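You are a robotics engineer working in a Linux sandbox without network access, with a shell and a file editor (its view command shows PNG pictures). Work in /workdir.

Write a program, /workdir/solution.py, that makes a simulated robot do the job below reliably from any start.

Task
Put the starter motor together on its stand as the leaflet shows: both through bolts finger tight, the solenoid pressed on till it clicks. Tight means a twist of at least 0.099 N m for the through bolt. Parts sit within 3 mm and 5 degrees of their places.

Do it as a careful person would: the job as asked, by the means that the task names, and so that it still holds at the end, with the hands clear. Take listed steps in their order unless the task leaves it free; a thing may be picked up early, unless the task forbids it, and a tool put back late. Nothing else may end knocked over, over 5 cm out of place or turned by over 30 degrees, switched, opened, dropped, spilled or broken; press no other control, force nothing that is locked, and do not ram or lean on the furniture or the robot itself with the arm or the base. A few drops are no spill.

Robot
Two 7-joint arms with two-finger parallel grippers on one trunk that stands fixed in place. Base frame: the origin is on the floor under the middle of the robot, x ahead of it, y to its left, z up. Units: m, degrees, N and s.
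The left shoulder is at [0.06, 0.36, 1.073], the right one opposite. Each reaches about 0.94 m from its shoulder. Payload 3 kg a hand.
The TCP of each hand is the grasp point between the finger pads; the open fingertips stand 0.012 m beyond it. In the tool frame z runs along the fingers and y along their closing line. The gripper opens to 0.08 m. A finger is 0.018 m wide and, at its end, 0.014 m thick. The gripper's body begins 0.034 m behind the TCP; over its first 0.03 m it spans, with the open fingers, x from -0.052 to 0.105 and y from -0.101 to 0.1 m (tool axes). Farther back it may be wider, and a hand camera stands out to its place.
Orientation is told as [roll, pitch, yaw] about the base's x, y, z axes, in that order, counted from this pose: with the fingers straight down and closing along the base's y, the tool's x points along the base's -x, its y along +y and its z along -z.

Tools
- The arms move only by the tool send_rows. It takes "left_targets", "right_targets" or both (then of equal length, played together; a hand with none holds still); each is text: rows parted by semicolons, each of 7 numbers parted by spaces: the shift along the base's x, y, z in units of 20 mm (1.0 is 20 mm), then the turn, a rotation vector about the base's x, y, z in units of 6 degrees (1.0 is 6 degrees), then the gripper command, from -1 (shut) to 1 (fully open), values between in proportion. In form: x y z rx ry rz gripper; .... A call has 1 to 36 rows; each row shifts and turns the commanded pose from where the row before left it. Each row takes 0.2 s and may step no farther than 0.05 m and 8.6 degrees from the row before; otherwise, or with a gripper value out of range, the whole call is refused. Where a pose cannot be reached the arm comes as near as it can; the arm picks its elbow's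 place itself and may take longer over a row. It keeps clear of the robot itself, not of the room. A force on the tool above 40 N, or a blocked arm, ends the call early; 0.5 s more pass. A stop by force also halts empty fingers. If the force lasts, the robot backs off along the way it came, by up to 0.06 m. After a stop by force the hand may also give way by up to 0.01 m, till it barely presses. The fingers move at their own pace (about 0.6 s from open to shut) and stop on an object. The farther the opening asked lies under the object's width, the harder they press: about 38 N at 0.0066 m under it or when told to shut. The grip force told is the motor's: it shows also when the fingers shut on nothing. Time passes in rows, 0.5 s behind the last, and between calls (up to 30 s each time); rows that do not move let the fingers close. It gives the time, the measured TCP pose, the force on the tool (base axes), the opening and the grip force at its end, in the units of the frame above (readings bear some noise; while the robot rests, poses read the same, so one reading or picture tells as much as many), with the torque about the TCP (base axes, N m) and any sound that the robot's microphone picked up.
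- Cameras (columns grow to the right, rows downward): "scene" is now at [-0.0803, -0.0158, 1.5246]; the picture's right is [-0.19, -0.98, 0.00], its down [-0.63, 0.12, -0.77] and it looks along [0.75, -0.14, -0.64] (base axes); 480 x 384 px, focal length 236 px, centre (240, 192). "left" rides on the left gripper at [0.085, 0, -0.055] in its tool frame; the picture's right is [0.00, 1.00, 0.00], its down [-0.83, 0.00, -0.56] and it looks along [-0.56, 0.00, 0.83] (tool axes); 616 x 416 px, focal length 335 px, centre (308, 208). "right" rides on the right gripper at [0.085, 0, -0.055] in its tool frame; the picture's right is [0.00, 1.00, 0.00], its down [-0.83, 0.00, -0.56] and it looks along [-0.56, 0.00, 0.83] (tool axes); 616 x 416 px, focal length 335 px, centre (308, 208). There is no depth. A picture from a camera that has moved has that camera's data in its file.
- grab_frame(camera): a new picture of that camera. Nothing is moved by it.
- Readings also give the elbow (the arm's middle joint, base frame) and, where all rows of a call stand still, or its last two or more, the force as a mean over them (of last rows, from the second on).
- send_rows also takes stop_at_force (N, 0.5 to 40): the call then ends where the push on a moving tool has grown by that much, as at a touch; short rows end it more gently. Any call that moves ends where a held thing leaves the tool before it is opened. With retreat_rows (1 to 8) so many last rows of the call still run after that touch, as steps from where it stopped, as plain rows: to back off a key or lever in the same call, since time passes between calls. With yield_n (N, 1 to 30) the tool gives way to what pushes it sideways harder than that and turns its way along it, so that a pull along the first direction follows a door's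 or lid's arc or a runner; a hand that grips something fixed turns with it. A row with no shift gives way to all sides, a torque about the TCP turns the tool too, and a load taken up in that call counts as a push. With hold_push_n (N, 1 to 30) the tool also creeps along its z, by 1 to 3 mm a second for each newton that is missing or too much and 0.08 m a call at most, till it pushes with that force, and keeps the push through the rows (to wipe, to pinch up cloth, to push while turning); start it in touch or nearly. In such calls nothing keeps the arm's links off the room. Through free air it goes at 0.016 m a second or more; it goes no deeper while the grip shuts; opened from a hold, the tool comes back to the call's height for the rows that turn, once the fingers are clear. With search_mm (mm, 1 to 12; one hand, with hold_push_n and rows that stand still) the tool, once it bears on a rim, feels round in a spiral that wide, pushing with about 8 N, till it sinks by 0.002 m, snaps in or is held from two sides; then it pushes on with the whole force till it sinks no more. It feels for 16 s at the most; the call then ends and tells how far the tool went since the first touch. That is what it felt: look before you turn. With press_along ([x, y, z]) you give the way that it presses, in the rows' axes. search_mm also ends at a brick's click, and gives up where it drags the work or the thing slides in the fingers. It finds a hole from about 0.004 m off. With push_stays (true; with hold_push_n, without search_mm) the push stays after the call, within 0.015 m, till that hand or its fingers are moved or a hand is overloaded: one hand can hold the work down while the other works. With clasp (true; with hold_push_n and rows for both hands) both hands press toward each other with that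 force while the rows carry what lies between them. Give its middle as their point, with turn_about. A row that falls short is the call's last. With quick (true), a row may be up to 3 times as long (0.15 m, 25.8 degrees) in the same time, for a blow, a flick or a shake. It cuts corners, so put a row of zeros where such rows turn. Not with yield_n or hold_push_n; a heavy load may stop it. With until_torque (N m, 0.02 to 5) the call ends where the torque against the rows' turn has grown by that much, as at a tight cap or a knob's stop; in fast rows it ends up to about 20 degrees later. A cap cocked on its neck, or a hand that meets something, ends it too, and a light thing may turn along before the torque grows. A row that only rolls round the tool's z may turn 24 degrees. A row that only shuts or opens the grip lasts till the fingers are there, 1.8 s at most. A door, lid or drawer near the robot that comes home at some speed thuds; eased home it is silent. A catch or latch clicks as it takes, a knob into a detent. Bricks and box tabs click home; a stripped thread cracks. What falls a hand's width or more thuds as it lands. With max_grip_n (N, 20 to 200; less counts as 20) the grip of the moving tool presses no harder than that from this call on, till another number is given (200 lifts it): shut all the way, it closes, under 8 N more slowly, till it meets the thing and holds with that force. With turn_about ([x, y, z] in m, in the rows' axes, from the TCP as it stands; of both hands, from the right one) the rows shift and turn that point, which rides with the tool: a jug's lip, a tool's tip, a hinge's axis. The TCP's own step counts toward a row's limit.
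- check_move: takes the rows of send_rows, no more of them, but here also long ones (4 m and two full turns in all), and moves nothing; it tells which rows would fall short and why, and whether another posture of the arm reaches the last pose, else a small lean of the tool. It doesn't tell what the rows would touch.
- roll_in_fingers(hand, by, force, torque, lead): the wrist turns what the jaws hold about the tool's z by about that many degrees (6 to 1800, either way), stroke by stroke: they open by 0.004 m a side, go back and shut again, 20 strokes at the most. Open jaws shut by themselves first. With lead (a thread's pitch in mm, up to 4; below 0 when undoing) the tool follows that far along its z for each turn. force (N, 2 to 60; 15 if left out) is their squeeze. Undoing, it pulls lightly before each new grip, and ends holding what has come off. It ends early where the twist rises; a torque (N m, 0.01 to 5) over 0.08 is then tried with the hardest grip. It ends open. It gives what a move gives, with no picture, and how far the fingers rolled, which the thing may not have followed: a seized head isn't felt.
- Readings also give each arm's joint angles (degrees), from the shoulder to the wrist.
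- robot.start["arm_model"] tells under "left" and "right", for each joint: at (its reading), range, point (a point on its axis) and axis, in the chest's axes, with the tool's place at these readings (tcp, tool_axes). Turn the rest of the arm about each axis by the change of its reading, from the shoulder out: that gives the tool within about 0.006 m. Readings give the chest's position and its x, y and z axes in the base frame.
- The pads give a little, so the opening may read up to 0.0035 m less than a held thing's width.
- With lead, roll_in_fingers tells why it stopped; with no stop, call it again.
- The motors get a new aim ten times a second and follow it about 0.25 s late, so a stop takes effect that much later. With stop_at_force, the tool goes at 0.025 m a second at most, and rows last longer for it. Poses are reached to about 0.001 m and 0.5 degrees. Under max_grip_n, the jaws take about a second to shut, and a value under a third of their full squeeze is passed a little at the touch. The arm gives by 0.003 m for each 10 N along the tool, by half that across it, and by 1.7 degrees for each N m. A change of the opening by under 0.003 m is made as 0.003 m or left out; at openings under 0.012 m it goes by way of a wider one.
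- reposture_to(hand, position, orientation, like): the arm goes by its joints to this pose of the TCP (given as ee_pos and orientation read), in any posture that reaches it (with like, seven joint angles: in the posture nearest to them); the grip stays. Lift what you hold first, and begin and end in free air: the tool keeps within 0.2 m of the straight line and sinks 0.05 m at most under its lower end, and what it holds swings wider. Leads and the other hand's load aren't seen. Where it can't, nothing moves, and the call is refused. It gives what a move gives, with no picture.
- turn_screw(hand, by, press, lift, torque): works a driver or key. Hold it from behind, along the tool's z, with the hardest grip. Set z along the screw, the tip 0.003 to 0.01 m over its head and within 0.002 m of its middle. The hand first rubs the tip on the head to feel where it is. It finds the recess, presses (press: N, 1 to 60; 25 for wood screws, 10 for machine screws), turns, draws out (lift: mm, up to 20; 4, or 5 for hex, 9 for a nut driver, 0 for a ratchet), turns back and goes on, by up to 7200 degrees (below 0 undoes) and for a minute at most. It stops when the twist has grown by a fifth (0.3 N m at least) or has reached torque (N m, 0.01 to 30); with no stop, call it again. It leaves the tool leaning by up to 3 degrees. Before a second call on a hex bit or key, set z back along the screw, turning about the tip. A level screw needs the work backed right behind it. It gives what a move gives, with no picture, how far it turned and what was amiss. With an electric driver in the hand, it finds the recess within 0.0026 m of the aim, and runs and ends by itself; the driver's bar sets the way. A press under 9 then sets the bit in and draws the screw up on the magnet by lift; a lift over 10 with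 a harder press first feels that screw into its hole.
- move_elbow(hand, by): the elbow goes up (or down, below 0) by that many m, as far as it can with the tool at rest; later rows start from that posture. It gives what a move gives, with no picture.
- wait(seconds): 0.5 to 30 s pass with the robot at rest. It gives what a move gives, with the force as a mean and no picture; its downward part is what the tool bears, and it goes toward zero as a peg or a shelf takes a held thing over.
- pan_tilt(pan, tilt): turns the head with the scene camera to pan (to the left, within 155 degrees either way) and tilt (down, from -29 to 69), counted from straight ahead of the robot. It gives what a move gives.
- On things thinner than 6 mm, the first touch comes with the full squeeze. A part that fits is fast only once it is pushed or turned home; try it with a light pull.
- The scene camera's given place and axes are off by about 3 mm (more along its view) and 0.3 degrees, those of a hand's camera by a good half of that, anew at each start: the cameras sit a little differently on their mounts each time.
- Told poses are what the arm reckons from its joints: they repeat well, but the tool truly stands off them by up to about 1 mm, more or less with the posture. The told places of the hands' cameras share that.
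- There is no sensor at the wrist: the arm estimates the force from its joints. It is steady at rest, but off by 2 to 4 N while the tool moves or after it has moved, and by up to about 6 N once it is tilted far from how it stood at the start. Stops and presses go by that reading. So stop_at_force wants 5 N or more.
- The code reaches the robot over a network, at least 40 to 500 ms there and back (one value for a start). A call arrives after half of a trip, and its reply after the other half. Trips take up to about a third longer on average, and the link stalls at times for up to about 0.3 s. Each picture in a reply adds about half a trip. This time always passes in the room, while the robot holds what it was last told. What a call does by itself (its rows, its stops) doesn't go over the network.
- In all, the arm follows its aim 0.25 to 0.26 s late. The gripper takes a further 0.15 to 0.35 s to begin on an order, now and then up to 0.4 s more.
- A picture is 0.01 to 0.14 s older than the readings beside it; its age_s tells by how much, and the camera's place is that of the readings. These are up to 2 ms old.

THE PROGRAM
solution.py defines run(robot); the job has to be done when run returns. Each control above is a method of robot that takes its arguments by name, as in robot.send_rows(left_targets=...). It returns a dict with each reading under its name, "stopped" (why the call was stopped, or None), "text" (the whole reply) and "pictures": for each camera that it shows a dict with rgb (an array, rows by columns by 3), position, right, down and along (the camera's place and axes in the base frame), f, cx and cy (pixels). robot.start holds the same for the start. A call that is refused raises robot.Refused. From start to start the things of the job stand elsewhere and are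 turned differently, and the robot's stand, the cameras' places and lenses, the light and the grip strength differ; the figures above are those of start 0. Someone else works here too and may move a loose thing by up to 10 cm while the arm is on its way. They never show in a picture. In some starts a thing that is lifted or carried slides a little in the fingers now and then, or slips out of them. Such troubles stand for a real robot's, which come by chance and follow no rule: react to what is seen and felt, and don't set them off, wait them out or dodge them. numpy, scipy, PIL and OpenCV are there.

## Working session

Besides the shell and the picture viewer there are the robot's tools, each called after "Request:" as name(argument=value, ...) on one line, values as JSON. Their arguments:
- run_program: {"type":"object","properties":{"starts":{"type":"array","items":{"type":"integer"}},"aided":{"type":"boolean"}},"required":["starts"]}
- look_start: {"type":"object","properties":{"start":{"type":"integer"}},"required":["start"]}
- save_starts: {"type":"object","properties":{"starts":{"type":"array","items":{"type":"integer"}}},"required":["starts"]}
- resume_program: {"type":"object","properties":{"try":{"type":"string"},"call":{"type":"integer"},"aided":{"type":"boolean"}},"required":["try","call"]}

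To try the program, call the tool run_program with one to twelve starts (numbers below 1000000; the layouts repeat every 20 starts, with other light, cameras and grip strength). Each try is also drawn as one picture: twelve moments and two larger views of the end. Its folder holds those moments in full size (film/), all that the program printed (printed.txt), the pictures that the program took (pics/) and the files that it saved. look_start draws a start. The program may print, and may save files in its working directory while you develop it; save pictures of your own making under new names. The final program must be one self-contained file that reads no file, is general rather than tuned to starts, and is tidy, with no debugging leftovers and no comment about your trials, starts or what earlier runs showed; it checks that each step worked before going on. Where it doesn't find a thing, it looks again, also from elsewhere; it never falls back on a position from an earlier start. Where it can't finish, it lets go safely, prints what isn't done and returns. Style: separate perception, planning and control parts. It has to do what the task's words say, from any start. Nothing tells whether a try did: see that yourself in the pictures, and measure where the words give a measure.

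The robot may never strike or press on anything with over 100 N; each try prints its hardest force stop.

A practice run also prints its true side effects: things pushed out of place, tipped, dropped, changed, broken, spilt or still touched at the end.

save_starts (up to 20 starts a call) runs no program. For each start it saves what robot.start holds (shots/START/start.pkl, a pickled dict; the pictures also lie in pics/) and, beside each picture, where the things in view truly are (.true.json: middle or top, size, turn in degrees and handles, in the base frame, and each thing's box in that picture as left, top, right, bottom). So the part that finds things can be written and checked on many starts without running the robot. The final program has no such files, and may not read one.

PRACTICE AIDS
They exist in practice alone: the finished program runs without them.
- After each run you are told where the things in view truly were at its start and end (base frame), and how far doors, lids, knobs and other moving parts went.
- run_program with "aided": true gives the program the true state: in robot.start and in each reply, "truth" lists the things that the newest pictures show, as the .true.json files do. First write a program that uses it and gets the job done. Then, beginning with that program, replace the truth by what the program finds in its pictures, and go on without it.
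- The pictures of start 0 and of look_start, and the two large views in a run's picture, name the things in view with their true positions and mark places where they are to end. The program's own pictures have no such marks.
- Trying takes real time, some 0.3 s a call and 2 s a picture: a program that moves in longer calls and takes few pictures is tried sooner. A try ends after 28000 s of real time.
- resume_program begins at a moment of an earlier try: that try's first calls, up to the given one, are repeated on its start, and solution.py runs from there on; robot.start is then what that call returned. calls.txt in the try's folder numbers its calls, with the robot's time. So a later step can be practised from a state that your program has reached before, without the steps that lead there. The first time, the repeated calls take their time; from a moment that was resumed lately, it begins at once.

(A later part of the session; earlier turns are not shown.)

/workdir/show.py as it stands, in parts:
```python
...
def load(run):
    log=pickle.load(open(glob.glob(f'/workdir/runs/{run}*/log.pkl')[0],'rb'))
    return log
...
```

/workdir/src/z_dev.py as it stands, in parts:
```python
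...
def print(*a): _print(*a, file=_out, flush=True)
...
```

```bash
cd /workdir && cat src/d_planning.py src/e_control.py
```

```text
# =============================================================================
# Planning
# =============================================================================

ARM_REACH = 0.712
WRIST_BACK, WRIST_OFFSET = 0.207, 0.088
JAW_MARGIN = 0.014
HOVER = 0.05
LOOKOUT_HEIGHT = 0.24
ELBOW_ROOM = 0.003
HEADINGS = np.arange(-180.0, 180.0, 7.5)
LEANS = (0.0, 6.0, 12.0, 17.0, 22.0, 26.0, 30.0, 34.0, 38.0)
BACKWARD_LEANS = (-10.0, -20.0, -30.0)

# Palm, camera, its bracket and wrist as boxes in the tool frame.
BODY_BOXES = MM * np.array([[[-52, -103, -64], [24, 103, -34]], [[-52, -103, -105], [31, 103, -60]],
                            [[72, -17, -80], [105, 17, -47]], [[24, -17, -85], [72, 17, -55]],
                            [[-50, -50, -210], [50, 50, -105]]])

# The stand's two plates and the housing's lugs in the housing's frame: middle, half sizes and top.
STAND_PLATES = MM * np.array([[0, 0, 69, 96, -76], [0, -16, 57, 80, -40], [0, 27, 60, 11, -28]])
TABLE_UNDER_HOUSING = 0.087


def box_surface(low, high, spacing):
    axes = [np.linspace(a, b, max(2, int(np.ceil((b - a) / spacing)) + 1)) for a, b in zip(low, high)]
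    points = np.stack(np.meshgrid(*axes), -1).reshape(-1, 3)
    return points[(np.isclose(points, low) | np.isclose(points, high)).sum(1) >= 1]


BODY_POINTS = np.concatenate([box_surface(*box, 0.018) for box in BODY_BOXES])
FINGER_POINTS = np.concatenate([box_surface(low + MM, high - MM, 0.009) for low, high in FINGER_BOXES])


def hand_points(opening):
    finger = FINGER_POINTS + [0.0, opening / 2, 0.0]
    return np.concatenate([BODY_POINTS, finger, finger * [1, -1, 1]])


def stretch(shoulder, tool):
    """The distance from shoulder to wrist that a tool pose needs."""
    arm = tool.local(shoulder) + [0.0, 0.0, WRIST_BACK]
    return float(np.hypot(np.hypot(arm[0], arm[1]) - WRIST_OFFSET, arm[2]))


class Obstacles:
    """Everything on the bench as upright columns with a rounded box for a footprint."""

    def __init__(self):
        self.columns = []

    def add(self, centre, top, radius=0.0, half=(0.0, 0.0), yaw=0.0):
        self.columns.append((centre[0], centre[1], *half, np.radians(yaw), radius, top))

    def add_part(self, shape, pose):
        corners = shape.faces[:, :4]
        slant = np.sin(np.radians(pose.tilt))
        if slant > 0.2:
            for z in np.arange(0.0, shape.height + 0.005, 0.01):
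                centre = pose.apply([0.0, 0.0, z])
                self.add(centre, centre[2] + shape.radius, shape.radius)
            return
        for x, y, radius, z in corners:
            same = (corners[:, 0] == x) & (corners[:, 1] == y)
            if (same & (corners[:, 2] >= radius) & (corners[:, 3] >= z)).sum() == 1:
                centre = pose.apply([x, y, z])
                self.add(centre, centre[2] + radius * slant, radius)

    def gaps(self, points):
        """For each point and column: the distance beside the column and the height over it."""
        x, y, half_x, half_y, yaw, radius, top = np.array(self.columns).T
        dx, dy = points[:, :1] - x, points[:, 1:2] - y
        beside = np.hypot(np.maximum(np.abs(dx * np.cos(yaw) + dy * np.sin(yaw)) - half_x, 0),
                          np.maximum(np.abs(dy * np.cos(yaw) - dx * np.sin(yaw)) - half_y, 0)) - radius
        return beside, points[:, 2:] - top

    def clearances(self, points):
        """How near the points come to each column, up to 3 cm."""
        beside, over = self.gaps(points[points[:, 2] < max(c[-1] for c in self.columns) + 0.03])
        return np.maximum(beside, over).min(0, initial=0.03)

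    def lift_needed(self, points, margin):
        beside, over = self.gaps(points)
        return float(np.where(beside < margin, margin - over, 0.0).max(initial=0.0))


def grip_pose(part, place, heading, lean):
    """The tool pose that grips the part when it stands at `place`."""
    tips_under_tcp = 0.012 * np.cos(np.radians(lean)) + 0.009 * abs(np.sin(np.radians(lean)))
    return Pose(place.apply([0.0, 0.0, part.tips + tips_under_tcp]), tipping(place.R[:, 2]) @ tool_attitude(heading, lean))


def seat_pose(part, housing):
    """Where the part belongs, going by where its base is now."""
    base = part.base.pose
    frame = upright(base.p, base.yaw if np.any(part.seat[:2]) else housing.pose.yaw)
    return upright(base.apply(about_z(frame.yaw - base.yaw) @ part.seat), housing.pose.yaw)


@dataclass
class Transfer:
    """Which hand takes a part, how it stands at the two ends of the way, and the spot if it is only moved aside."""
    part: Part
    hand: "Hand"
    lean: float
    pick_heading: float
    place_heading: float
    cost: float
    spot: Pose = None


def stance_cost(hand, tool, rise, points, obstacles, least_room=0.0):
    """How unfavourable a tool pose is, with the way down to it from `rise` above."""
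    reach = max(stretch(hand.shoulder, tool.raised(height)) for height in (0.0, rise))
    swing = abs(wrap(tool_heading(tool) - bearing(tool.p - hand.shoulder)))
    if reach > ARM_REACH or swing > 125:
        return np.inf
    room = obstacles.clearances(tool.apply(points))
    if room.min() < least_room:
        return np.inf
    crowding = 4000 * np.maximum(0.008 - room, 0.0) + 150 * (0.03 - room)
    return 0.004 * swing ** 2 + 1000 * max(reach - 0.695, 0.0) + crowding.sum()


def tool_heading(tool):
    return bearing([tool.R[1, 1], -tool.R[0, 1]])


def plan_transfer(part, release, rise, hands, obstacles, least_room, leans=LEANS):
    """The best way to bring the part to the pose in which it is let go, or None."""
    points = hand_points(min(part.width + JAW_MARGIN, FULL_OPENING))
    turn = wrap(release.yaw - part.pose.yaw, part.shape.period) if part.keyed else 0.0
    plans = []
    for hand, lean in product(hands, leans):
        picks = np.array([stance_cost(hand, grip_pose(part, part.pose, heading, lean), HOVER, points, obstacles, least_room)
                          for heading in HEADINGS])
        if not np.isfinite(picks.min()):
            continue
        places = np.array([stance_cost(hand, grip_pose(part, release, heading + turn, lean), rise, points, obstacles)
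                           for heading in HEADINGS])
        costs = picks[:, None] + places + abs(lean)
        if part.keyed:
            further = np.abs(wrap(HEADINGS[:, None] - HEADINGS))
            costs += np.where(np.abs(wrap(further, part.shape.period)) > 1.0, np.inf, 3 * further)
        pick, place = np.unravel_index(costs.argmin(), costs.shape)
        if np.isfinite(costs[pick, place]):
            plans.append(Transfer(part, hand, lean, HEADINGS[pick], HEADINGS[place] + turn, costs[pick, place]))
    return min(plans, key=lambda plan: plan.cost, default=None)


def plan_install(part, bench, hands, least_room, without=None):
    release = seat_pose(part, bench.housing).raised(part.short)
    return plan_transfer(part, release, part.entry - part.short + 0.02, hands, bench.obstacles(part, without), least_room)


def plan_aside(part, bench, hands, avoid, without=None):
    """The best way to stand the part on a free spot of the table, away from the place to avoid; or None."""
    obstacles = bench.obstacles(part, without)
    beside, over = obstacles.gaps(bench.clear_table)
    room = np.where(over < -MM, beside, 1.0).min(1) - part.shape.radius
    merits = (np.minimum(room, 0.07) + np.minimum(np.linalg.norm(bench.clear_table - avoid, axis=1) - 0.2, 0.0)
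              - 0.1 * np.linalg.norm(bench.clear_table - part.pose.p, axis=1) + 1.0)
    for place, _ in best_places(np.where(room > 0.025, merits, 0.0), bench.clear_table, 3, 0.05):
        spot = upright(place, bench.housing.pose.yaw)
        plan = plan_transfer(part, spot, HOVER, hands, obstacles, ELBOW_ROOM, LEANS + BACKWARD_LEANS)
        if plan:
            return replace(plan, spot=spot)
    return None


def plan_step(part, bench, hands):
    """The next transfer toward installing the part: its own, or one that makes room for it; or None."""
    twins = [other for other in bench.loose() if other.shape is part.shape]
    plans = [(plan_install(replace(part, pose=twin.pose, rack=twin.rack), bench, hands, ELBOW_ROOM, twin), twin) for twin in twins]
    plan, twin = max(plans, key=lambda entry: entry[0].cost if entry[0] else -1.0)
    if plan:
        part.pose, part.rack, twin.pose, twin.rack = twin.pose, twin.rack, part.pose, part.rack
        return replace(plan, part=part)
    plan = plan_aside(part, bench, hands, bench.housing.pose.p)
    if plan and flat_distance(plan.spot.p, part.pose.p) > 0.02:
        return plan
    neighbours = sorted((other for other in bench.loose() if other is not part and not other.rack),
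                        key=lambda other: flat_distance(other.pose.p, part.pose.p))[:3]
    for other in neighbours:
        if plan_install(part, bench, hands, ELBOW_ROOM, other) or plan_aside(part, bench, hands, bench.housing.pose.p, other):
            plan = plan_aside(other, bench, hands, part.pose.p)
            if plan:
                return plan
    return plan_install(part, bench, hands, 0.0) or plan_aside(neighbours[0], bench, hands, part.pose.p)


def stand_lookouts(wide):
    """Tool poses high over the bench, from which to look for the stand."""
    places = [(0.56, y, 1.13) for y in (0.4, 0.1, -0.2, -0.5)] if wide else [(0.6, y, 1.06) for y in (0.12, -0.1, -0.32)]
    return [Pose(place, tool_attitude(0.0, -10.0)) for place in places]


def bench_lookouts(housing, wide):
    """Tool poses from which to look for parts; the wide ones look from the sides and farther out."""
    if wide:
        stances = [(0.6, 0.42, 0), (0.56, 0.2, 0), (0.74, 0.3, -50), (0.58, -0.05, 0), (0.76, -0.3, 50), (0.56, -0.3, 0),
                   (0.66, -0.45, 0)]
    else:
        stances = [(0.62, 0.22, 0), (0.72, 0.22, 0), (0.72, 0.0, 0), (0.62, 0.0, 0), (0.62, -0.22, 0), (0.72, -0.22, 0)]
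    return [lookout(housing, x, housing.p[1] + y, heading) for x, y, heading in stances]


def lookout(housing, x, y, heading=0.0):
    return Pose([x, y, housing.p[2] - TABLE_UNDER_HOUSING + LOOKOUT_HEIGHT], tool_attitude(heading, -15.0))


def between(start, goal, share):
    turn = rotation(share * rotation_vector(goal.R @ start.R.T))
    return Pose(start.p + share * (goal.p - start.p), turn @ start.R)


def plan_route(start, goal, shoulder, points, obstacles, margin=0.015):
    """Waypoints up, across and down that keep the given points of the hand clear of everything."""
    radial = bearing((start.p + goal.p) / 2 - shoulder)
    first, last = (wrap(tool_heading(pose) - radial) for pose in (start, goal))
    aligned = Pose(goal.p, about_z(first - last) @ goal.R)
    count = int(max(np.linalg.norm(goal.p - start.p) / 0.035, abs(last - first) / 8.0)) + 1
    way = []
    for share in np.linspace(0.0, 1.0, 3 * count + 1):
        pose = between(start, aligned, share)
        way.append(Pose(pose.p, about_z(share * (last - first)) @ pose.R))
    heights = np.array([pose.p[2] + obstacles.lift_needed(pose.apply(points), margin) for pose in way])
    lifted = np.where(heights > [pose.p[2] for pose in way], heights, 0.0)
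    heights = np.array([max(heights[i], lifted[max(i - 3, 0):i + 4].max()) for i in range(0, len(way), 3)])
    heights = np.minimum(np.maximum.accumulate(heights), np.maximum.accumulate(heights[::-1])[::-1])
    return [pose.raised(height - pose.p[2]) for pose, height in zip(way[::3], heights)] + [goal]


# =============================================================================
# Control
# =============================================================================

FULL_OPENING = 0.08
MAX_ROWS = 36


class Setback(Exception):
    """A step went wrong in a way that a fresh attempt may mend."""


class Dropped(Setback):
    """The held part has left the fingers."""


class Link:
    """The robot, its newest readings and the sounds that it has heard."""

    def __init__(self, robot):
        self.robot = robot
        self.readings = robot.start
        self.sounds = []

    def call(self, control, **arguments):
        self.readings = getattr(self.robot, control)(**arguments)
        self.sounds += [line for line in self.readings["text"].splitlines() if line.startswith("heard")]
        return self.readings


class Hand:
    """One arm with its gripper and its camera."""

    def __init__(self, link, side):
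        self.link, self.side = link, side
        model = link.readings["arm_model"][side]
        self.shoulder = np.add(model["point"][0], link.readings["chest position"])
        self.aim = self.pose
        self.jaws = self.opening
        self.mounts = []
        self.camera_offsets = []
        self.told_tool(link.readings["pictures"][side])

    def reading(self, name):
        return self.link.readings[f"{self.side}_{name}"]

    @property
    def pose(self):
        turn = Rotation.from_euler("xyz", self.reading("orientation"), degrees=True).as_matrix()
        return Pose(self.reading("ee_pos"), turn @ TOOL_DOWN)

    @property
    def opening(self):
        return self.reading("grip_width")

    @property
    def force(self):
        return np.array(self.reading("wrist_force"))

    def told_tool(self, picture):
        """The tool's pose at the time of a picture; the arm may have crept since its last reading."""
        axes = Rotation.from_matrix(np.array([picture[k] for k in ("right", "down", "along")]).T).as_matrix()
        tool = Pose(picture["position"], axes) @ CAMERA.inverse()
        self.camera_offsets.append(tool.p - self.pose.p)
        return tool.shifted(-np.median(self.camera_offsets[-15:], axis=0))

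    def picture(self):
        return self.link.robot.grab_frame(camera=self.side)["pictures"][self.side]

    def look(self):
        picture = self.picture()
        tool = self.told_tool(picture)
        if self.opening > FULL_OPENING - 0.0005 and sum(misfit < 0.3 for *_, misfit in self.mounts) < 5:
            shift, roll, misfit = calibrate_mount(picture, self.opening)
            self.mounts.append((*shift, roll, misfit))
        mounts = np.array(self.mounts or [np.zeros(5)])
        mount = np.median(mounts[mounts[:, 4] <= max(0.3, mounts[:, 4].min())], axis=0)
        view = View(picture, tool @ mounted_camera(mount[:3], mount[3]), tool, self.opening)
        dev_view(self, view, picture)  #DEV
        return view

    def rows_to(self, start, goal, step, turn_step):
        shift, turn = goal.p - start.p, rotation_vector(goal.R @ start.R.T)
        count = int(np.ceil(max(np.linalg.norm(shift) / step, np.linalg.norm(turn) / turn_step, 1)))
        return [np.concatenate([shift / 0.02, turn / 6.0]) / count] * count

    def text(self, rows):
        grip = np.clip(2 * self.jaws / FULL_OPENING - 1, -1, 1)
        return "; ".join(" ".join(f"{value:.4f}" for value in (*row, grip)) for row in rows)

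    def send(self, rows, **options):
        """Plays the rows; returns why they were stopped, or None."""
        for first in range(0, len(rows), MAX_ROWS):
            batch = rows[first:first + MAX_ROWS]
            start = self.aim
            stopped = self.link.call("send_rows", **{f"{self.side}_targets": self.text(batch)}, **options)["stopped"]
            for row in batch:
                self.aim = Pose(self.aim.p + 0.02 * row[:3], rotation(6.0 * row[3:]) @ self.aim.R)
            if stopped and "on the row's line" in stopped:
                line = unit(self.aim.p - start.p)
                self.aim = Pose(start.p + line * ((self.pose.p - start.p) @ line), self.aim.R)
            elif stopped:
                self.aim = self.pose
            if stopped and "left the tool" in stopped:
                raise Dropped("it slipped out of the fingers")
            if stopped:
                return stopped
        return None

    def move(self, *goals, step=0.04, turn_step=8.0, settle=0, **options):
        """Moves the tool through the poses on straight lines; returns why it was stopped, or None."""
        rows = []
        for start, goal in zip((self.aim,) + goals, goals):
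            rows += self.rows_to(start, goal, step, turn_step)
        return self.send(rows + [np.zeros(6)] * settle, **options)

    def glide(self, *goals, settle=3, **options):
        """A move through free air, after which the aim is trimmed to where the tool has come to rest."""
        stopped = self.move(*goals, settle=settle, **options)
        miss = np.linalg.norm(self.pose.p - self.aim.p)
        dev_note("glide", self.side, dev_mm(self.pose.p - self.aim.p), rotation_vector(self.pose.R @ self.aim.R.T).round(1), stopped or "")  #DEV
        self.aim = between(self.aim, self.pose, 0.4 if miss < 2.5 * MM else 1.0)
        return stopped

    def feel(self, goal, force):
        """Moves slowly toward the goal; returns whether something was touched on the way."""
        return self.move(goal, step=0.004, stop_at_force=force) is not None

    def set_jaws(self, opening):
        self.jaws = min(opening, FULL_OPENING)
        return self.send([np.zeros(6)])

    def press_down(self, force):
        self.send([np.zeros(6)] * 12, hold_push_n=force, press_along=[0, 0, -1])
        self.aim = self.pose

    def roll(self, angle, torque):
        """Turns what lies between the jaws clockwise; returns whether the torque was reached, and the angle rolled."""
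        reply = self.link.call("roll_in_fingers", hand=self.side, by=float(angle), force=15, torque=torque,
                               lead=THREAD_PITCH / MM)
        self.aim, self.jaws = self.pose, self.opening
        dev_note("rolled", angle, reply["stopped"], reply["time_s"], {k: v for k, v in reply.items() if "roll" in k})  #DEV
        return "rose to the torque" in (reply["stopped"] or ""), reply.get("fingers rolled", angle)
```

```bash
cd /workdir && cat src/f_job.py
```

```text
# =============================================================================
# The job
# =============================================================================

GOOD_FIT = 0.42
TOUCH = 8.0
BOLT_TORQUE = 0.15


class Unfinished(Exception):
    """The job cannot be taken any further."""


class Bench:
    """What is known of the things on the bench."""

    def __init__(self):
        self.housing, self.parts = leaflet()
        self.racks = []
        self.clear_table = np.zeros((0, 3))

    @property
    def table(self):
        return self.housing.pose.p[2] - TABLE_UNDER_HOUSING

    def known(self, *without):
        return [part for part in (self.housing, *self.parts, *self.racks) if part.pose is not None and part not in without]

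    def loose(self):
        return [part for part in self.known() if not part.installed]

    def missing(self):
        """The parts whose place is unknown, those that are easiest to tell first."""
        return sorted((part for part in self.parts if part.pose is None),
                      key=lambda part: (bool(part.rack) and part.shape is not ARMATURE, -part.shape.radius))

    def obstacles(self, *without):
        obstacles = Obstacles()
        if self.housing.pose is None:
            obstacles.add((0.0, 0.0), 0.0, half=(2.0, 2.0))
            return obstacles
        obstacles.add((0.0, 0.0), self.table, half=(2.0, 2.0))
        for x, y, half_x, half_y, top in STAND_PLATES:
            centre = self.housing.pose.apply([x, y, top])
            obstacles.add(centre, centre[2], half=(half_x, half_y), yaw=self.housing.pose.yaw)
        for part in self.known(*without):
            obstacles.add_part(part.shape, part.pose)
        return obstacles

    def blockers(self, part, view):
        """The placed shapes that may hide some of the part from the view."""
        eye = view.camera.p
        sight = part.pose.apply(part.shape.middle) - eye
        found = []
        for other in self.known(part):
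            offset = other.pose.apply(other.shape.middle) - eye
            nearest = np.clip(offset @ sight / (sight @ sight), 0.0, 1.0) * sight
            if np.linalg.norm(offset - nearest) < sum(np.hypot(p.shape.radius, p.shape.height / 2) for p in (part, other)):
                found.append((other.shape, other.pose))
        return found

    def search(self, views):
        """Looks for the missing parts in the views."""
        area = grid(([1, 0, 0], 0.23, 0.004), ([0, 1, 0], 0.56, 0.004)) + [0.71, self.housing.pose.p[1], self.table]
        places = area[(np.rint((area - area[0]) / 0.004) % 3 == 0).all(1)]
        patch = np.concatenate([circle(0.02, 0.0, 6), circle(0.045, 0.0, 12)])
        self.clear_table = places[colour_scores(patch, [TABLE_BLUE], places, views) > 0.6]
        for part in self.missing():
            placed = [(other.shape, other.pose) for other in self.known() if other not in self.racks]
            fit = find_standing(part, area, views, placed)
            dev_found(part, fit)  #DEV
            if fit:
                part.pose = fit.pose
                if part.rack:
                    self.racks.append(rack_under(part))

    def audit(self, view):
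        """Forgets the loose parts that the view should show but does not; returns whether there were any."""
        gone = False
        for part in self.known():
            if part.installed or part.rack or not view.shows(part.pose.apply(part.shape.circles(6).reshape(-1, 3))).all():
                continue
            fit = measure_standing(part, part.pose, [view], 4 * MM, self.blockers(part, view))
            if fit.points > 30 and fit.support < 0.36:
                dev_fit("GONE", part, fit, view, part.pose)  #DEV
                part.pose, gone = None, True
        return gone

    def remeasure(self, part, view):
        """Updates the pose of an installed part as this view shows it."""
        fit = measure_standing(part, part.pose, [view], 4 * MM, self.blockers(part, view), (2.0, 2.0, 0.7, 0.2, 0.2, 2.0))
        dev_fit("base", part, fit, view, part.pose)  #DEV
        if fit.support > GOOD_FIT:
            part.pose = fit.pose
        return fit.support > GOOD_FIT


@dataclass
class Load:
    """A part in a hand: its pose in the tool frame, and the pose from which it was taken."""
    hand: Hand
    part: Part
    held: Pose
    origin: Pose

    def tool_for(self, pose):
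        return pose @ self.held.inverse()


class Job:
    def __init__(self, robot):
        self.link = Link(robot)
        self.hands = [Hand(self.link, side) for side in ("left", "right")]
        self.bench = Bench()
        self.load = None

    # ---- Moving about -------------------------------------------------------

    def travel(self, hand, goal):
        """Takes a hand, with what it carries, to the goal clear of everything known."""
        points, load = hand_points(max(hand.opening, hand.jaws)), self.load if self.load and self.load.hand is hand else None
        if load:
            points = np.concatenate([points, load.held.apply(load.part.shape.circles().reshape(-1, 3))])
        route = plan_route(hand.aim, goal, hand.shoulder, points, self.bench.obstacles(load and load.part),
                           0.015 if load else 0.03)
        if hand.glide(*route):
            raise Setback("the hand was stopped on its way")

    def go_over(self, hand, goal):
        """Takes an empty hand straight up to the goal's height and then to the goal."""
        if hand.aim.p[2] < goal.p[2] - 0.03:
            hand.glide(hand.aim.raised(min(goal.p[2] - hand.aim.p[2], 0.12)), settle=0)
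        hand.jaws = FULL_OPENING
        self.travel(hand, goal)

    def park(self, hand):
        rest = Pose([0.5, 0.45 * np.sign(hand.shoulder[1]), 1.05], TOOL_DOWN)
        if np.linalg.norm(hand.aim.p - rest.p) > 0.02:
            self.go_over(hand, rest)

    def make_room(self, hand):
        self.park(self.hands[hand is self.hands[0]])

    # ---- Looking ------------------------------------------------------------

    def look_from(self, tool, hand=None):
        if hand is None or stretch(hand.shoulder, tool) > ARM_REACH:
            hand = min(self.hands, key=lambda option: stretch(option.shoulder, tool))
        self.make_room(hand)
        self.go_over(hand, tool)
        return hand.look()

    def find_stand(self):
        space = grid(([1, 0, 0], 0.22, 0.012), ([0, 1, 0], 0.45, 0.012), (UP, 0.1, 0.02)) + [0.7, -0.1, 0.82]
        views = []
        for wide in (False, True):
            views += [self.look_from(tool) for tool in stand_lookouts(wide)]
            fit = find_housing(space, views)
            if fit:
                self.bench.housing.pose = fit.pose
                return
        raise Unfinished("the nose housing was not found")

    def survey(self):
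        """Looks over the bench till all parts are found, or all lookouts have been tried."""
        for wide in (False, True):
            if self.bench.missing():
                views = [self.look_from(tool) for tool in bench_lookouts(self.bench.housing.pose, wide)]
                self.bench.audit(views[-1])
                self.bench.search(views)

    # ---- Taking and putting -------------------------------------------------

    def approach(self, plan):
        """Brings the hand over the part, and makes sure that it and its neighbours still stand where they stood."""
        part, hand, bench = plan.part, plan.hand, self.bench
        midway = (part.pose.p[1] + bench.housing.pose.p[1]) / 2
        if bench.audit(self.look_from(lookout(bench.housing.pose, 0.63, midway), hand)):
            raise Setback("something has been moved")
        self.make_room(hand)
        self.go_over(hand, grip_pose(part, part.pose, plan.pick_heading, plan.lean).raised(HOVER))
        view = hand.look()
        tilt = 3.0 if part.shape is BOLT else 1.0 if part.rack else 0.0
        fit = measure_standing(part, part.pose, [view], 8 * MM, bench.blockers(part, view),
                               (3.0, 3.0, 0.4, tilt, tilt, 5.0), any_yaw=True)
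        dev_fit("hover", part, fit, view, part.pose)  #DEV
        part.pose = fit.pose if fit.support > GOOD_FIT else None
        if bench.audit(view) or part.pose is None:
            raise Setback("something has been moved")

    def pick(self, plan):
        part, hand = plan.part, plan.hand
        grip = grip_pose(part, part.pose, plan.pick_heading, plan.lean)
        hand.set_jaws(part.width + JAW_MARGIN)
        if hand.feel(grip.raised(0.03), TOUCH) or hand.feel(grip, TOUCH):
            part.pose = None
            raise Setback("the fingers met something on their way down")
        hand.set_jaws(0.0)
        dev_note("grip", dev_mm(hand.pose.p - grip.p), hand.opening, hand.reading("gripper_force"), hand.force)  #DEV
        if abs(hand.opening - part.width) > 3.5 * MM:
            part.pose = None
            raise Setback("the jaws did not close on it")
        if part.shape is BOLT:
            part.pose = Pose(part.pose.p, part.pose.R @ about_z(wrap(plan.pick_heading - part.pose.yaw, BOLT.period)))
        self.load = Load(hand, part, hand.pose.inverse() @ part.pose, part.pose)
        if hand.feel(hand.aim.shifted(part.pose.R[:, 2] * (part.rack + 0.006)), 15.0):
            raise Setback("it does not come free")

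    def sight_load(self):
        """Measures how the part sits in the fingers; returns the view."""
        load = self.load
        view = load.hand.look()
        fit = measure_held(load.part, load.held, view)
        dev_fit("held", load.part, fit, view, view.tool @ load.held)  #DEV
        if load.hand.opening < load.part.width / 2:
            raise Dropped("the fingers are empty")
        if fit.support < GOOD_FIT:
            raise Setback("it sits askew in the fingers")
        load.part.pose, load.held = fit.pose, view.tool.inverse() @ fit.pose
        return view

    def aim_at_seat(self, part, view):
        """The pose in which the held part is to end, from its base as the view shows it."""
        bench = self.bench
        if not bench.remeasure(part.base, view):
            dev_note("BASE NOT SEEN")  #DEV
        seat = seat_pose(part, bench.housing)
        turn = wrap(seat.yaw - part.pose.yaw, part.shape.period) if part.keyed else 0.0
        return upright(seat.p, part.pose.yaw + turn)

    def lower(self, plan):
        """Brings the held part down to where it is let go; returns the pose of its seat."""
        load, hand, part = self.load, self.load.hand, self.load.part
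        above = seat_pose(part, self.bench.housing).raised(max(part.entry + 0.02, part.short + 0.045))
        self.travel(hand, grip_pose(part, above, plan.place_heading, plan.lean))
        for _ in range(3):
            seat = self.aim_at_seat(part, self.sight_load())
            for _ in range(3):
                goal = load.tool_for(seat.raised(part.entry + 0.004))
                hand.glide(goal, step=0.015)
                self.sight_load()
                if np.linalg.norm(part.pose.p - seat.raised(part.entry + 0.004).p) < 0.8 * MM:
                    break
            goal = load.tool_for(seat.raised(part.short))
            touched = hand.feel(goal.raised(0.0 if part.short else -0.006), TOUCH)
            height = hand.pose.p[2] - goal.p[2]
            dev_note("down", touched, dev_mm(hand.pose.p - goal.p), hand.force, hand.opening)  #DEV
            dev_truth(self, part)  #DEV
            if touched != bool(part.short) and abs(height) < 2.0 * MM:
                return seat
            hand.look()  #DEV
            hand.feel(load.tool_for(seat.raised(above.p[2] - seat.p[2])), 15.0)
        raise Setback("it does not go into its seat")

    def let_go(self, pose):
        """Opens the fingers on the part, which is then taken to be at the pose, and lifts the hand off."""
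        load, self.load = self.load, None
        load.part.pose = pose
        load.hand.set_jaws(load.hand.opening + 0.01)
        load.hand.glide(load.hand.aim.raised(HOVER), step=0.02)

    def put_down(self, pose):
        """Stands the held part on the table, or back in its rack."""
        load = self.load
        goal = load.tool_for(pose)
        self.travel(load.hand, goal.shifted(pose.R[:, 2] * (load.part.rack + 0.015)))
        load.hand.feel(goal.shifted(pose.R[:, 2] * -0.01), TOUCH)
        self.let_go(pose)

    def snap_on(self):
        for _ in range(3):
            if any("snap" in sound for sound in self.link.sounds):
                return
            self.load.hand.press_down(30)
        raise Setback("it does not click")

    def check_seated(self, part, hand):
        view, seat = hand.look(), part.pose
        others = self.bench.blockers(part, view)
        if part.shape is BOLT:
            fit = measure_head(seat.raised(-THREAD_TRAVEL), view, others)
        else:
            fit = measure_seated(part.shape, seat, (-3 * MM, part.short + 4 * MM), view, others)
        dev_fit("seated", part, fit, view, seat)  #DEV
        dev_truth(self, part)  #DEV
        if fit.support < 0.3 or abs(fit.pose.p[2] - seat.p[2]) > 2.5 * MM:
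            dev_note("NOT SEATED?")  #DEV
        part.pose = upright(fit.pose.p, fit.pose.yaw) if part.shape is not BOLT else seat

    def recover(self, setback):
        """Gets both hands empty and free after a setback."""
        try:
            if self.load and not isinstance(setback, Dropped):
                self.put_down(self.load.origin)
        except Dropped:
            pass
        if self.load:
            self.load.part.pose, self.load = None, None
        for hand in self.hands:
            if hand.aim.p[2] < self.bench.table + LOOKOUT_HEIGHT - 0.02:
                hand.set_jaws(max(hand.opening + 0.01, hand.jaws))
                hand.feel(hand.aim.raised(HOVER), 15.0)

    def install(self, part):
        for _ in range(9):
            dev_note("=====", part.name, self.link.readings["time_s"])  #DEV
            try:
                self.survey()
                if part.pose is None:
                    raise Unfinished(f"the {part.name} was not found")
                plan = plan_step(part, self.bench, self.hands)
                if plan is None:
                    raise Unfinished(f"no hand can get at the {part.name}")
                dev_note("plan", plan.part.name, plan.hand.side, plan.lean, plan.pick_heading, round(plan.place_heading), round(plan.cost), plan.spot and dev_mm(plan.spot.p))  #DEV
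                self.approach(plan)
                self.pick(plan)
                if plan.spot:
                    turn = plan.place_heading - plan.pick_heading
                    plan.part.rack = 0.0
                    self.put_down(upright(plan.spot.p, plan.part.pose.yaw + turn))
                    continue
                self.link.sounds.clear()
                seat = self.lower(plan)
                if part.shape is SOLENOID:
                    self.snap_on()
                self.let_go(seat)
                self.check_seated(part, plan.hand)
                part.installed = True
                return
            except Setback as setback:
                print(f"{part.name}: {setback}; trying again")
                dev_setback(self, part)  #DEV
                self.recover(setback)
        raise Unfinished(f"the {part.name} could not be put in")

    # ---- The through bolts --------------------------------------------------

    def turn_bolt(self, bolt):
        """Turns a bolt some way in, a little only once its head nears the ear; returns whether it stood tight."""
        hand = min(self.hands, key=lambda option: flat_distance(option.shoulder, bolt.pose.p))
        heading = bearing(bolt.pose.p - hand.shoulder)
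        self.make_room(hand)
        hand.jaws = 0.05
        self.travel(hand, grip_pose(bolt, bolt.pose, heading, 0.0).raised(0.04))
        view = hand.look()
        self.bench.remeasure(bolt.base, view)
        home = seat_pose(bolt, self.bench.housing).raised(-THREAD_TRAVEL)
        fit = measure_head(home, view, self.bench.blockers(bolt, view))
        dev_fit("head", bolt, fit, view, home)  #DEV
        bolt.pose = upright(fit.pose.apply(UP * BOLT_HEAD) - UP * BOLT_HEAD)
        gap = bolt.pose.p[2] - home.p[2]
        grip = grip_pose(bolt, bolt.pose, heading, 0.0)
        hand.set_jaws(bolt.width + JAW_MARGIN)
        if hand.feel(grip, TOUCH):
            dev_note("TOUCHED BOLT")  #DEV
        tight, rolled = hand.roll(np.clip((gap - 0.6 * MM) / THREAD_PITCH * 360, 180, 900), BOLT_TORQUE)
        dev_note("drift", dev_mm(hand.pose.p - grip.p))  #DEV
        hand.glide(hand.aim.raised(0.04))
        dev_truth(self, bolt, bolt.base)  #DEV
        return tight, rolled

    def tighten(self, bolts):
        """Screws the bolts down by turns, so that the end cover stays level, till both stand tight."""
        settled = 0
        for turn in range(20):
            tight, rolled = self.turn_bolt(bolts[turn % 2])
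            settled = 0 if not tight else settled + 1 if abs(rolled) < 45 else 1
            if settled == 2:
                return
        raise Unfinished("the through bolts did not get tight")

    # ---- The whole job ------------------------------------------------------

    def assemble(self):
        if self.bench.housing.pose is None:  #DEV
            self.find_stand()
        bolts = [part for part in self.bench.parts if part.shape is BOLT]
        for part in self.bench.parts:
            dev_snap(self)  #DEV
            if not part.installed:
                self.install(part)
            if part is bolts[-1]:
                dev_snap(self)  #DEV
                if DEV_SKIP: continue  #DEV
                self.tighten(bolts)


def run(robot):
    job = Job(robot)
    try:
        job.assemble()
        print("The starter motor is assembled.")
    except (Unfinished, Setback, robot.Refused) as trouble:
        print(f"Stopped: {trouble}.")
        print("Not in place:", ", ".join(part.name for part in job.bench.parts if not part.installed) or "nothing")
    for hand in job.hands:
        job.park(hand)
```

```bash
cd /workdir && cat src/z_dev.py resume.py show.py summ.sh data.py t2.py t4.py t6.py t8.py mont.py; ls runs; du -sh runs; df -h . | tail -1; free -m
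```

```text
import pickle, time, traceback
DEV = dict(log=[], n=0, truth={}, ims=[], snaps={}, T=[])
_out = open('out.txt', 'w')
_print = print
def print(*a): _print(*a, file=_out, flush=True)
def dev_note(*a): print(*a)
def dev_cand(*a): pass
def dev_mm(v): return (np.asarray(v) * 1e3).round(1)
def dev_found(part, fit): print('  found', part.name, fit and (dev_mm(fit.pose.p), round(fit.pose.tilt), round(fit.support, 2)))
def dev_view(hand, view, picture):
    DEV['log'].append(dict(side=hand.side, pic={k: v for k, v in picture.items() if k in ('rgb', 'f', 'cx', 'cy')}, tool=(view.tool.p, view.tool.R),
                           cam=(view.camera.p, view.camera.R), opening=view.opening, fits=[], truth=list(DEV.get('last', [])), call=DEV['n']))
    view.index = len(DEV['log']) - 1
def dev_fit(tag, part, fit, view, before):
    c = part.shape.middle if part.shape is not BOLT or tag == 'held' else UP * .13
    print('  fit', view.index, tag, part.name, 'moved', dev_mm(fit.pose.apply(c) - before.apply(c)), rotation_vector(fit.pose.R @ before.R.T).round(1),
          'sup %.2f/%d' % (fit.support, fit.points), 'at', dev_mm(fit.pose.p), 'yaw %.1f' % fit.pose.yaw)
    DEV['log'][view.index]['fits'].append(dict(tag=tag, name=part.name, pose=(fit.pose.p, fit.pose.R), before=(before.p, before.R), support=fit.support))
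def dev_truth(job, *parts, everywhere=False):
    for t in DEV.get('last', []):
        if t['name'] in [p.name for p in parts] and (everywhere or flat_distance(t['centre'], (.77, -.13)) < .07): print('  TRUTH', t['name'], t['centre'], t['foot_top_z'], 'yaw', t['yaw'], 'tilt', t['tilt'])
def dev_setback(job, part):
    print('SETBACK at call', DEV['n'], [(h.side, dev_mm(h.pose.p), h.opening) for h in job.hands]); dev_truth(job, part, everywhere=True)
_call = Link.call
def _logged(self, control, **a):
    r = _call(self, control, **a)
    ex = [l for l in r['text'].split('\n') if l.split(':')[0] not in self.robot.start and 'joints allow' not in l and 'mean force' not in l and 'as much as was asked' not in l and 'stops so far' not in l]
    if ex: print('   TEXT', ex)
    DEV['last'] = r.get('truth', [])
    return r
Link.call = _logged
class Counted:
    def __init__(self, robot): self._r = robot; self.start = robot.start; self.Refused = robot.Refused
    def __getattr__(self, name):
        def f(**a):
            DEV['n'] += 1
            return getattr(self._r, name)(**a)
        return f
def dev_snap(job):
    P = lambda p: None if p is None else (p.p, p.R); b = job.bench
    DEV['snaps'][DEV['n']] = dict(parts=[(P(p.pose), p.installed, p.rack) for p in (b.housing, *b.parts)], racks=[(r.pose.p, r.shape.height) for r in b.racks],
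        clear=b.clear_table, hands=[(P(h.aim), h.jaws, list(h.mounts), list(h.camera_offsets)) for h in job.hands])
    print('SNAP at call', DEV['n'], 'real %.0f' % (time.time() - DEV['t0']))
_init = Job.__init__
def _resumed(job, robot):
    import base64
    S, call, model = pickle.loads(base64.b64decode(DEV_RESUME))
    robot.start = dict(robot.start, arm_model=model); robot.start['pictures'] = dict.fromkeys(('left', 'right'))
    told = Hand.told_tool; Hand.told_tool = lambda *a: None
    _init(job, robot); Hand.told_tool = told; b = job.bench
    for p, (pose, inst, rack) in zip((b.housing, *b.parts), S['parts']): p.pose, p.installed, p.rack = pose and Pose(*pose), inst, rack
    b.racks = [rack_under(Part('', None, rack=h, pose=upright(p))) for p, h in S['racks']]
    for h, (aim, jaws, mounts, offs) in zip(job.hands, S['hands']): h.aim, h.jaws, h.mounts, h.camera_offsets = Pose(*aim), jaws, mounts, offs
    DEV['n'] = call; b.clear_table = S.get('clear', b.clear_table)
DEV_RESUME = None
DEV_SKIP = False
_run = run
def run(robot):
    DEV['t0'] = time.time()
    if DEV_RESUME: Job.__init__ = _resumed
    try: _run(Counted(robot))
    except Exception: print(traceback.format_exc())
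    for e in DEV['log']: e['pic']['rgb'] = cv2.imencode('.png', np.asarray(e['pic']['rgb']))[1]
    pickle.dump(DEV['log'], open('log.pkl', 'wb')); pickle.dump(DEV['snaps'], open('snaps.pkl', 'wb'))
    print('END real %.0f' % (time.time() - DEV['t0']), 'calls', DEV['n'], 'views', len(DEV['log']))
import sys,pickle,base64,glob
run,call=sys.argv[1],int(sys.argv[2])
S=pickle.load(open(glob.glob(f'runs/{run}*/snaps.pkl')[0],'rb'))[call]
m=pickle.load(open('shots/0/start.pkl','rb'))['arm_model']
open('solution.py','a').write('\nDEV_RESUME=%r\n'%base64.b64encode(pickle.dumps((S,call,m))))
exec(open('/workdir/dev.py').read())
SH={p.name:p.shape for p in [leaflet()[0]]+leaflet()[1]}
def load(run):
    log=pickle.load(open(glob.glob(f'/workdir/runs/{run}*/log.pkl')[0],'rb'))
    return log
def mkview(e):
    if e['pic']['rgb'].ndim<3: e['pic']['rgb']=cv2.imdecode(e['pic']['rgb'],1)
    return View(e['pic'],Pose(*e['cam']),Pose(*e['tool']),e['opening'])
def draw(e,scale=1.3,fits=True):
    v=mkview(e); im=cv2.resize((255*(v.rgb/255)**0.8).astype('u1')[...,::-1].copy(),None,fx=scale,fy=scale,interpolation=cv2.INTER_CUBIC)
    for f in e['fits'] if fits else ():
        P,_=visible_edges(SH[f['name']],Pose(*f['pose']),v,(),spacing=5)
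        for u in (v.project(P)+.5)*scale-.5: cv2.circle(im,tuple((u*16).astype(int).tolist()),12,(0,255,0),-1,cv2.LINE_AA,4)
    return im[::-1,::-1].copy()
if __name__=='__main__':
    log=load(sys.argv[1]); ids=[int(a) for a in sys.argv[2].split(',')]; sc=float(sys.argv[3]) if len(sys.argv)>3 else 1.2
    w=int(sys.argv[4]) if len(sys.argv)>4 else 616
    ims=[draw(log[i],sc,'-n' not in sys.argv) for i in ids]; ims=[a[:,int((616-w)/2*sc):int((616-w)/2*sc)+int(w*sc)] for a in ims]
    mont(ims,'v/a.png',None,1,min(len(ids),max(1,int(1600/(w*sc)))),[str(i) for i in ids])
#!/bin/bash
for d in /workdir/runs/$1*; do echo "== $(basename $d) $(grep END $d/out.txt)"; grep -E -A${2:-0} "SETBACK|trying|Stopped|Not in|Error|NOT|GONE|heard: (thud|cr)|TOUCHED|force on the tool passed" $d/out.txt | grep -v "^--" | cut -c1-190; done
exec(open('/workdir/show.py').read().split("if __name__")[0])
import json
def tpose(t):
    if t['name']=='through bolt':
        return Pose([.86,t['centre'][1],.745],rotation([0,3*np.sign(t['centre'][0]-.86),0]))
    if 'housing' in t['name']: return upright([.77,-.12,.827])
    return upright([*t['centre'][:2],t['foot_top_z'][0]],t['yaw']+90)
def layout(k):
    out={}
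    for kk in (k%20,k%20+20,k%20+40):
      for c in('scene','left','right'):
        for t in json.load(open(f'/workdir/shots/{kk}/pics/000_{c}.true.json'))['things']: out[(t['name'],round(t['centre'][0],2),round(t['centre'][1],2))]=t
    return [t for t in out.values()]
def startviews(k):
    S=pickle.load(open(f'/workdir/shots/{k}/start.pkl','rb')); vs=[]
    for c in('left','right','scene'):
        p=S['pictures'][c]; cam=Pose(p['position'],Rotation.from_matrix(np.array([p[a] for a in('right','down','along')]).T).as_matrix())
        vs.append(View(p,cam,None if c=='scene' else cam@CAMERA.inverse(),.08))
    return vs
SH['starter nose housing']=HOUSING
exec(open('data.py').read())
exec(open('src/f_job.py').read())
import time
class H:
    def __init__(s,side): s.side=side; s.shoulder=np.array([.06,.36 if side=='left' else -.36,1.073])
hands=[H('left'),H('right')]
def bench_for(k):
    T=layout(k); b=Bench(); b.housing.pose=upright([.77,-.12,.827])
    for p in b.parts:
        c=[t for t in T if t['name']==p.name]
        if not c: print('no',p.name); p.pose=upright([.5,.5,.74]); continue
        t=c[0]; T.remove(t); p.pose=tpose(t)
        if p.rack: b.racks.append(rack_under(p))
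    return b
if __name__=='__main__':
  for k in map(int,sys.argv[1:]):
    b=bench_for(k); out=[]; t0=time.time()
    b.clear_table=grid(([1,0,0],.16,.012),([0,1,0],.42,.012))+[.73,-.1,.74]
    for p in b.parts:
      for _ in range(5):
        pl=plan_step(p,b,hands)
        out.append('%s:%s'%(p.name[:3],'%s%d/%d'%(pl.hand.side[0],pl.lean,pl.cost) if pl else 'NONE'+str(p.pose.p[:2])))
        if pl and pl.spot: out[-1]+='<<%s %s to %s>>'%(pl.part.name,pl.part.pose.p[:2].round(2),pl.spot.p[:2].round(2)); pl.part.pose=pl.spot; continue
        p.pose=seat_pose(p,b.housing); p.installed=True; break
    print(k,'%.0fs'%(time.time()-t0),' '.join(out[3:-4]+out[-1:]))
exec(open('data.py').read())
import time
C=[]
def dev_cand(part,fit,score,merit): C.append((merit,fit,score))
def dev_note(*a): pass
for k in sys.argv[1:]:
    log=load(k); vs=[mkview(e) for e in log[:8]]; T=pickle.load(open(glob.glob(f'runs/{k}*/T.pkl')[0],'rb')); housing,parts=leaflet(); housing.pose=upright([.77,-.12,.827])
    placed=[(HOUSING,housing.pose)]
    area=grid(([1,0,0],.23,.004),([0,1,0],.47,.004))+[.71,-.12,.74]
    t0=time.time(); out=[]
    for p in sorted(parts,key=lambda p:(bool(p.rack) and p.shape is not ARMATURE,-p.shape.radius)):
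        C.clear(); t1=time.time(); f=find_standing(p,area,vs,placed)
        tr=[tpose(t) for t in T if t['name']==p.name]
        mid=p.shape.middle if p.shape is not BOLT else UP*.13
        err=lambda f:min([np.linalg.norm(f.pose.apply(mid)-P.apply(mid)) for P in tr] or [9])*1e3
        good=max([(m,f.support,s) for m,f,s in C if err(f)<6] or [(0,0,0)]); bad=max([(m,f.support,s) for m,f,s in C if err(f)>=6] or [(0,0,0)])
        out.append('%s%s %.2f/%.2f/%.2f>%.2f'%(p.name[:9],' e%.1f'%err(f) if f and err(f)<6 else ' MISS' if f is None else ' WRONG',*good,bad[0]))
        if f: placed.append((p.shape,f.pose))
    print(k,'%.0fs'%(time.time()-t0),' | '.join(out))
exec(open('data.py').read())
import time
def dev_mm(v): return (np.asarray(v)*1e3).round(1)
def dev_note(*a): 
    if '-v' in sys.argv: print(*a)
for k in sys.argv[1:]:
    if k=='-v': continue
    log=load(k); vs=[mkview(log[i]) for i in (0,3,7)]
    t0=time.time()
    f=find_housing(grid(([1,0,0],.22,.012),([0,1,0],.45,.012),(UP,.1,.02))+[.7,-.1,.82],vs)
    print(k,'%.1fs'%(time.time()-t0),f and (dev_mm(f.pose.p),round(f.pose.yaw,1),round(f.support,2)))
exec(open('t2.py').read().split("if __name__")[0])
def bench_from(run,call=None):
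    A=pickle.load(open(glob.glob(f'runs/{run}*/snaps.pkl')[0],'rb')); S=A[call or max(A)]; b=Bench()
    for p,(pose,inst,rack) in zip((b.housing,*b.parts),S['parts']): p.pose,p.installed,p.rack=pose and Pose(*pose),inst,rack
    b.racks=[rack_under(Part('',None,rack=h,pose=upright(p))) for p,h in S['racks']]; b.clear_table=S['clear']
    return b
if __name__=='__main__':
    b=bench_from('018_start6'); p=b.parts[-2]; print(p.pose.p,p.pose.tilt,[r.pose.p.round(3) for r in b.racks], b.housing.pose.p)
    O=b.obstacles(p); pts=hand_points(.034); rel=seat_pose(p,b.housing)
    for lean in (30,34,38,42,46):
        f=lambda pose:max((round(O.clearances(grip_pose(p,pose,h,lean).apply(pts)).min()*1e3,1),h) for h in HEADINGS if np.isfinite(stance_cost(hands[1],grip_pose(p,pose,h,lean),.04,pts,O,-1)))
        print(lean,f(p.pose),f(rel))
import cv2,numpy as np,sys
def mont(files,out,crop=None,scale=2,cols=3,labels=None):
    ims=[]
    for i,f in enumerate(files):
        a=cv2.imread(f) if isinstance(f,str) else f
        if crop: 
            h,w=a.shape[:2]; a=a[h//2-crop[1]//2:h//2+crop[1]//2,w//2-crop[0]//2:w//2+crop[0]//2]
        a=cv2.resize(a,None,fx=scale,fy=scale,interpolation=cv2.INTER_CUBIC)
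        t=labels[i] if labels else (f.split('/')[-1] if isinstance(f,str) else '')
        cv2.putText(a,t,(4,16),0,0.55,(0,255,255),1,cv2.LINE_AA)
        ims.append(a)
    while len(ims)%cols: ims.append(ims[0]*0)
    cv2.imwrite(out,np.vstack([np.hstack(ims[i:i+cols]) for i in range(0,len(ims),cols)]))
002_start1
003_start0
004_start0
005_start0
006_start0
009_start3
010_start1
010_start8
011_start1
012_start0
013_start1
014_start1
015_start1
016_start2
016_start3
016_start4
016_start5
016_start6
016_start7
017_start2
017_start3
017_start4
018_start10
018_start11
018_start12
018_start13
018_start14
018_start15
018_start3
018_start5
018_start6
018_start7
018_start8
018_start9
1.5G	runs
/dev/vda        252G  3.1G   79G   4% /
               total        used        free      shared  buff/cache   available
Mem:            3984         355        3555          13         297        3629
Swap:              0           0           0
```

```bash
cd /workdir && cat dev.py; python3 - <<'E'
import json
names=set()
for k in range(20):
    T=json.load(open(f'shots/{k}/pics/000_scene.true.json'))['things']
    names|={t['name'] for t in T}
    if k==0: print([t for t in T if 'leaf' in t['name'] or 'rack' in t['name'] or 'stand' in t['name']])
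    print(k,[(t['name'][:8],t['centre'],t['size'],t['yaw']) for t in T if 'leaf' in t['name']])
print(names)
E
for r in 018_start8 018_start12 018_start13; do grep -B3 -A4 "left the tool" runs/$r/out.txt | cut -c1-220; echo; done
```

```text
import glob,pickle,sys
for f in sorted(glob.glob('/workdir/src/[a-e]_*.py')): exec(compile(open(f).read(),f,'exec'))
from mont import mont
def dev_note(*a): print(*a)
def loadlog(f):
    log,T=pickle.load(open(f,'rb')); M={}
    for side in('left','right'):
        r=[calibrate_mount(e['pic'],e['opening']) for e in log if e['side']==side]
        a=np.array([[*x[0]*1e3,x[1],x[2]] for x in r]); g=a[:,4]<0.3
        M[side]=(np.median(a[g,:3],0)*MM,np.median(a[g,3])); 
        if '-v' in sys.argv: print(side,g.sum(),len(g),np.median(a[g],0).round(2),a[g].std(0).round(2))
    for e in log:
        tool=Pose(*e['tool']); e['view']=View(e['pic'],tool@mounted_camera(*M[e['side']]),tool,e['opening'])
    return log,T
def overlay(view,items,size=200,scale=3,centre=None,others=()):
    c=view.project(items[0][1].apply(items[0][0].middle)) if centre is None else centre
    M=np.array([[scale,0,-(c[0]-size/2)*scale],[0,scale,-(c[1]-size/2)*scale]])
    im=cv2.warpAffine((255*(view.rgb/255)**0.7).astype('u1')[...,::-1].copy(),M,(int(size*scale),)*2,flags=cv2.INTER_CUBIC)
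    for sh,po in items:
        P,_=visible_edges(sh,po,view,others,spacing=4)
        for u in view.project(P)@M[:,:2].T+M[:,2]: cv2.circle(im,tuple((u*16).astype(int).tolist()),14,(0,255,0),-1,cv2.LINE_AA,4)
    return im[::-1,::-1].copy()
[]
0 []
1 []
2 []
3 []
4 []
5 []
6 []
7 []
8 []
9 []
10 []
11 []
12 []
13 []
14 []
15 []
16 []
17 []
18 []
19 []
{'starter nose housing', 'planet gear', 'through bolt', 'gear cover', 'brush holder', 'end cover', 'planet carrier', 'ring gear', 'pinion drive', 'armature', 'solenoid', 'solenoid plunger', 'field yoke'}
glide right [-0.3  0.1  0.7] [-0.1 -0.2 -0. ] 
  fit 73 hover through bolt moved [-0.4 -0.1  0.2] [ 0.2  0.5 -0.2] sup 0.70/132 at [ 860.8 -359.1  744.5] yaw 1.2
grip [0.8 0.3 0.1] 0.0122 43.0 [-0.2  2.5  4. ]
   TEXT ['stopped in row 6 (right hand): the held thing left the tool; the commanded pose is now the measured one']
through bolt: it slipped out of the fingers; trying again
SETBACK at call 257 [('left', array([ 500.3,  450.2, 1049.8]), 0.08), ('right', array([ 853.1, -359.2,  904.9]), 0.0)]
  TRUTH through bolt [0.86, -0.357, 0.813] [0.745, 0.88] yaw -90.0 tilt 2
  TRUTH through bolt [0.811, -0.12, 0.896] [0.828, 0.963] yaw -76.0 tilt 0
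--
glide right [-1.6  0.9 -0.7] [0.1 0.1 0.1] 
  fit 91 hover solenoid moved [ 0.7 -0.6 -0.2] [-0.  -0.  -2.5] sup 0.61/547 at [ 600.2 -254.4  739.1] yaw 4.8
grip [-0.5  0.4 -0.8] 0.0432 43.1 [ 1.   2.8 -0.7]
   TEXT ['stopped in row 6 (right hand): the held thing left the tool; the commanded pose is now the measured one']
solenoid: it slipped out of the fingers; trying again
SETBACK at call 320 [('left', array([ 500.5,  450.1, 1050. ]), 0.08), ('right', array([ 685.5, -214.5,  883.7]), 0.0016)]
  TRUTH solenoid [0.606, -0.234, 0.762] [0.737, 0.787] yaw -91.0 tilt 90
===== solenoid 606.1

glide right [-0.   0.1 -0.2] [-0.1 -0.1 -0.2] 
  fit 65 hover brush holder moved [ 0.4 -0.5 -0.5] [-0.   0.  -2.2] sup 0.76/546 at [737.5  28.2 739.7] yaw -13.0
grip [-0.   0.1 -0.1] 0.0452 28.2 [0.5 0.4 1. ]
   TEXT ['heard: thud', 'stopped in row 7 (right hand): the held thing left the tool; the commanded pose is now the measured one']
brush holder: it slipped out of the fingers; trying again
SETBACK at call 220 [('left', array([ 500.7,  448.9, 1049.9]), 0.0801), ('right', array([747.2, -18.8, 926.3]), 0.0)]
  TRUTH brush holder [0.661, 0.16, 0.748] [0.74, 0.756] yaw -42.0 tilt 180
===== brush holder 518.1

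glide right [-0.8  0.7 -0.2] [-0.   0.  -0.1] 
  fit 53 hover field yoke moved [-0.1 -0.3 -0.1] [0. 0. 0.] sup 0.78/414 at [ 730.7 -278.3  739.4] yaw 0.0
grip [-0.7  0.2 -0.1] 0.0597 31.5 [2.  0.5 1.2]
   TEXT ['stopped in row 5 (right hand): the held thing left the tool; the commanded pose is now the measured one']
field yoke: it slipped out of the fingers; trying again
SETBACK at call 200 [('left', array([ 499.1,  450. , 1050.3]), 0.08), ('right', array([ 739.4, -240.9,  911.7]), 0.0)]
  TRUTH field yoke [0.769, -0.343, 0.77] [0.736, 0.804] yaw -130.0 tilt 90
===== field yoke 394.0
```

```bash
cd /workdir && python3 show.py 018_start9 3,4,5,6,7,8 0.85 616 -n
```

```text
(no output)
```

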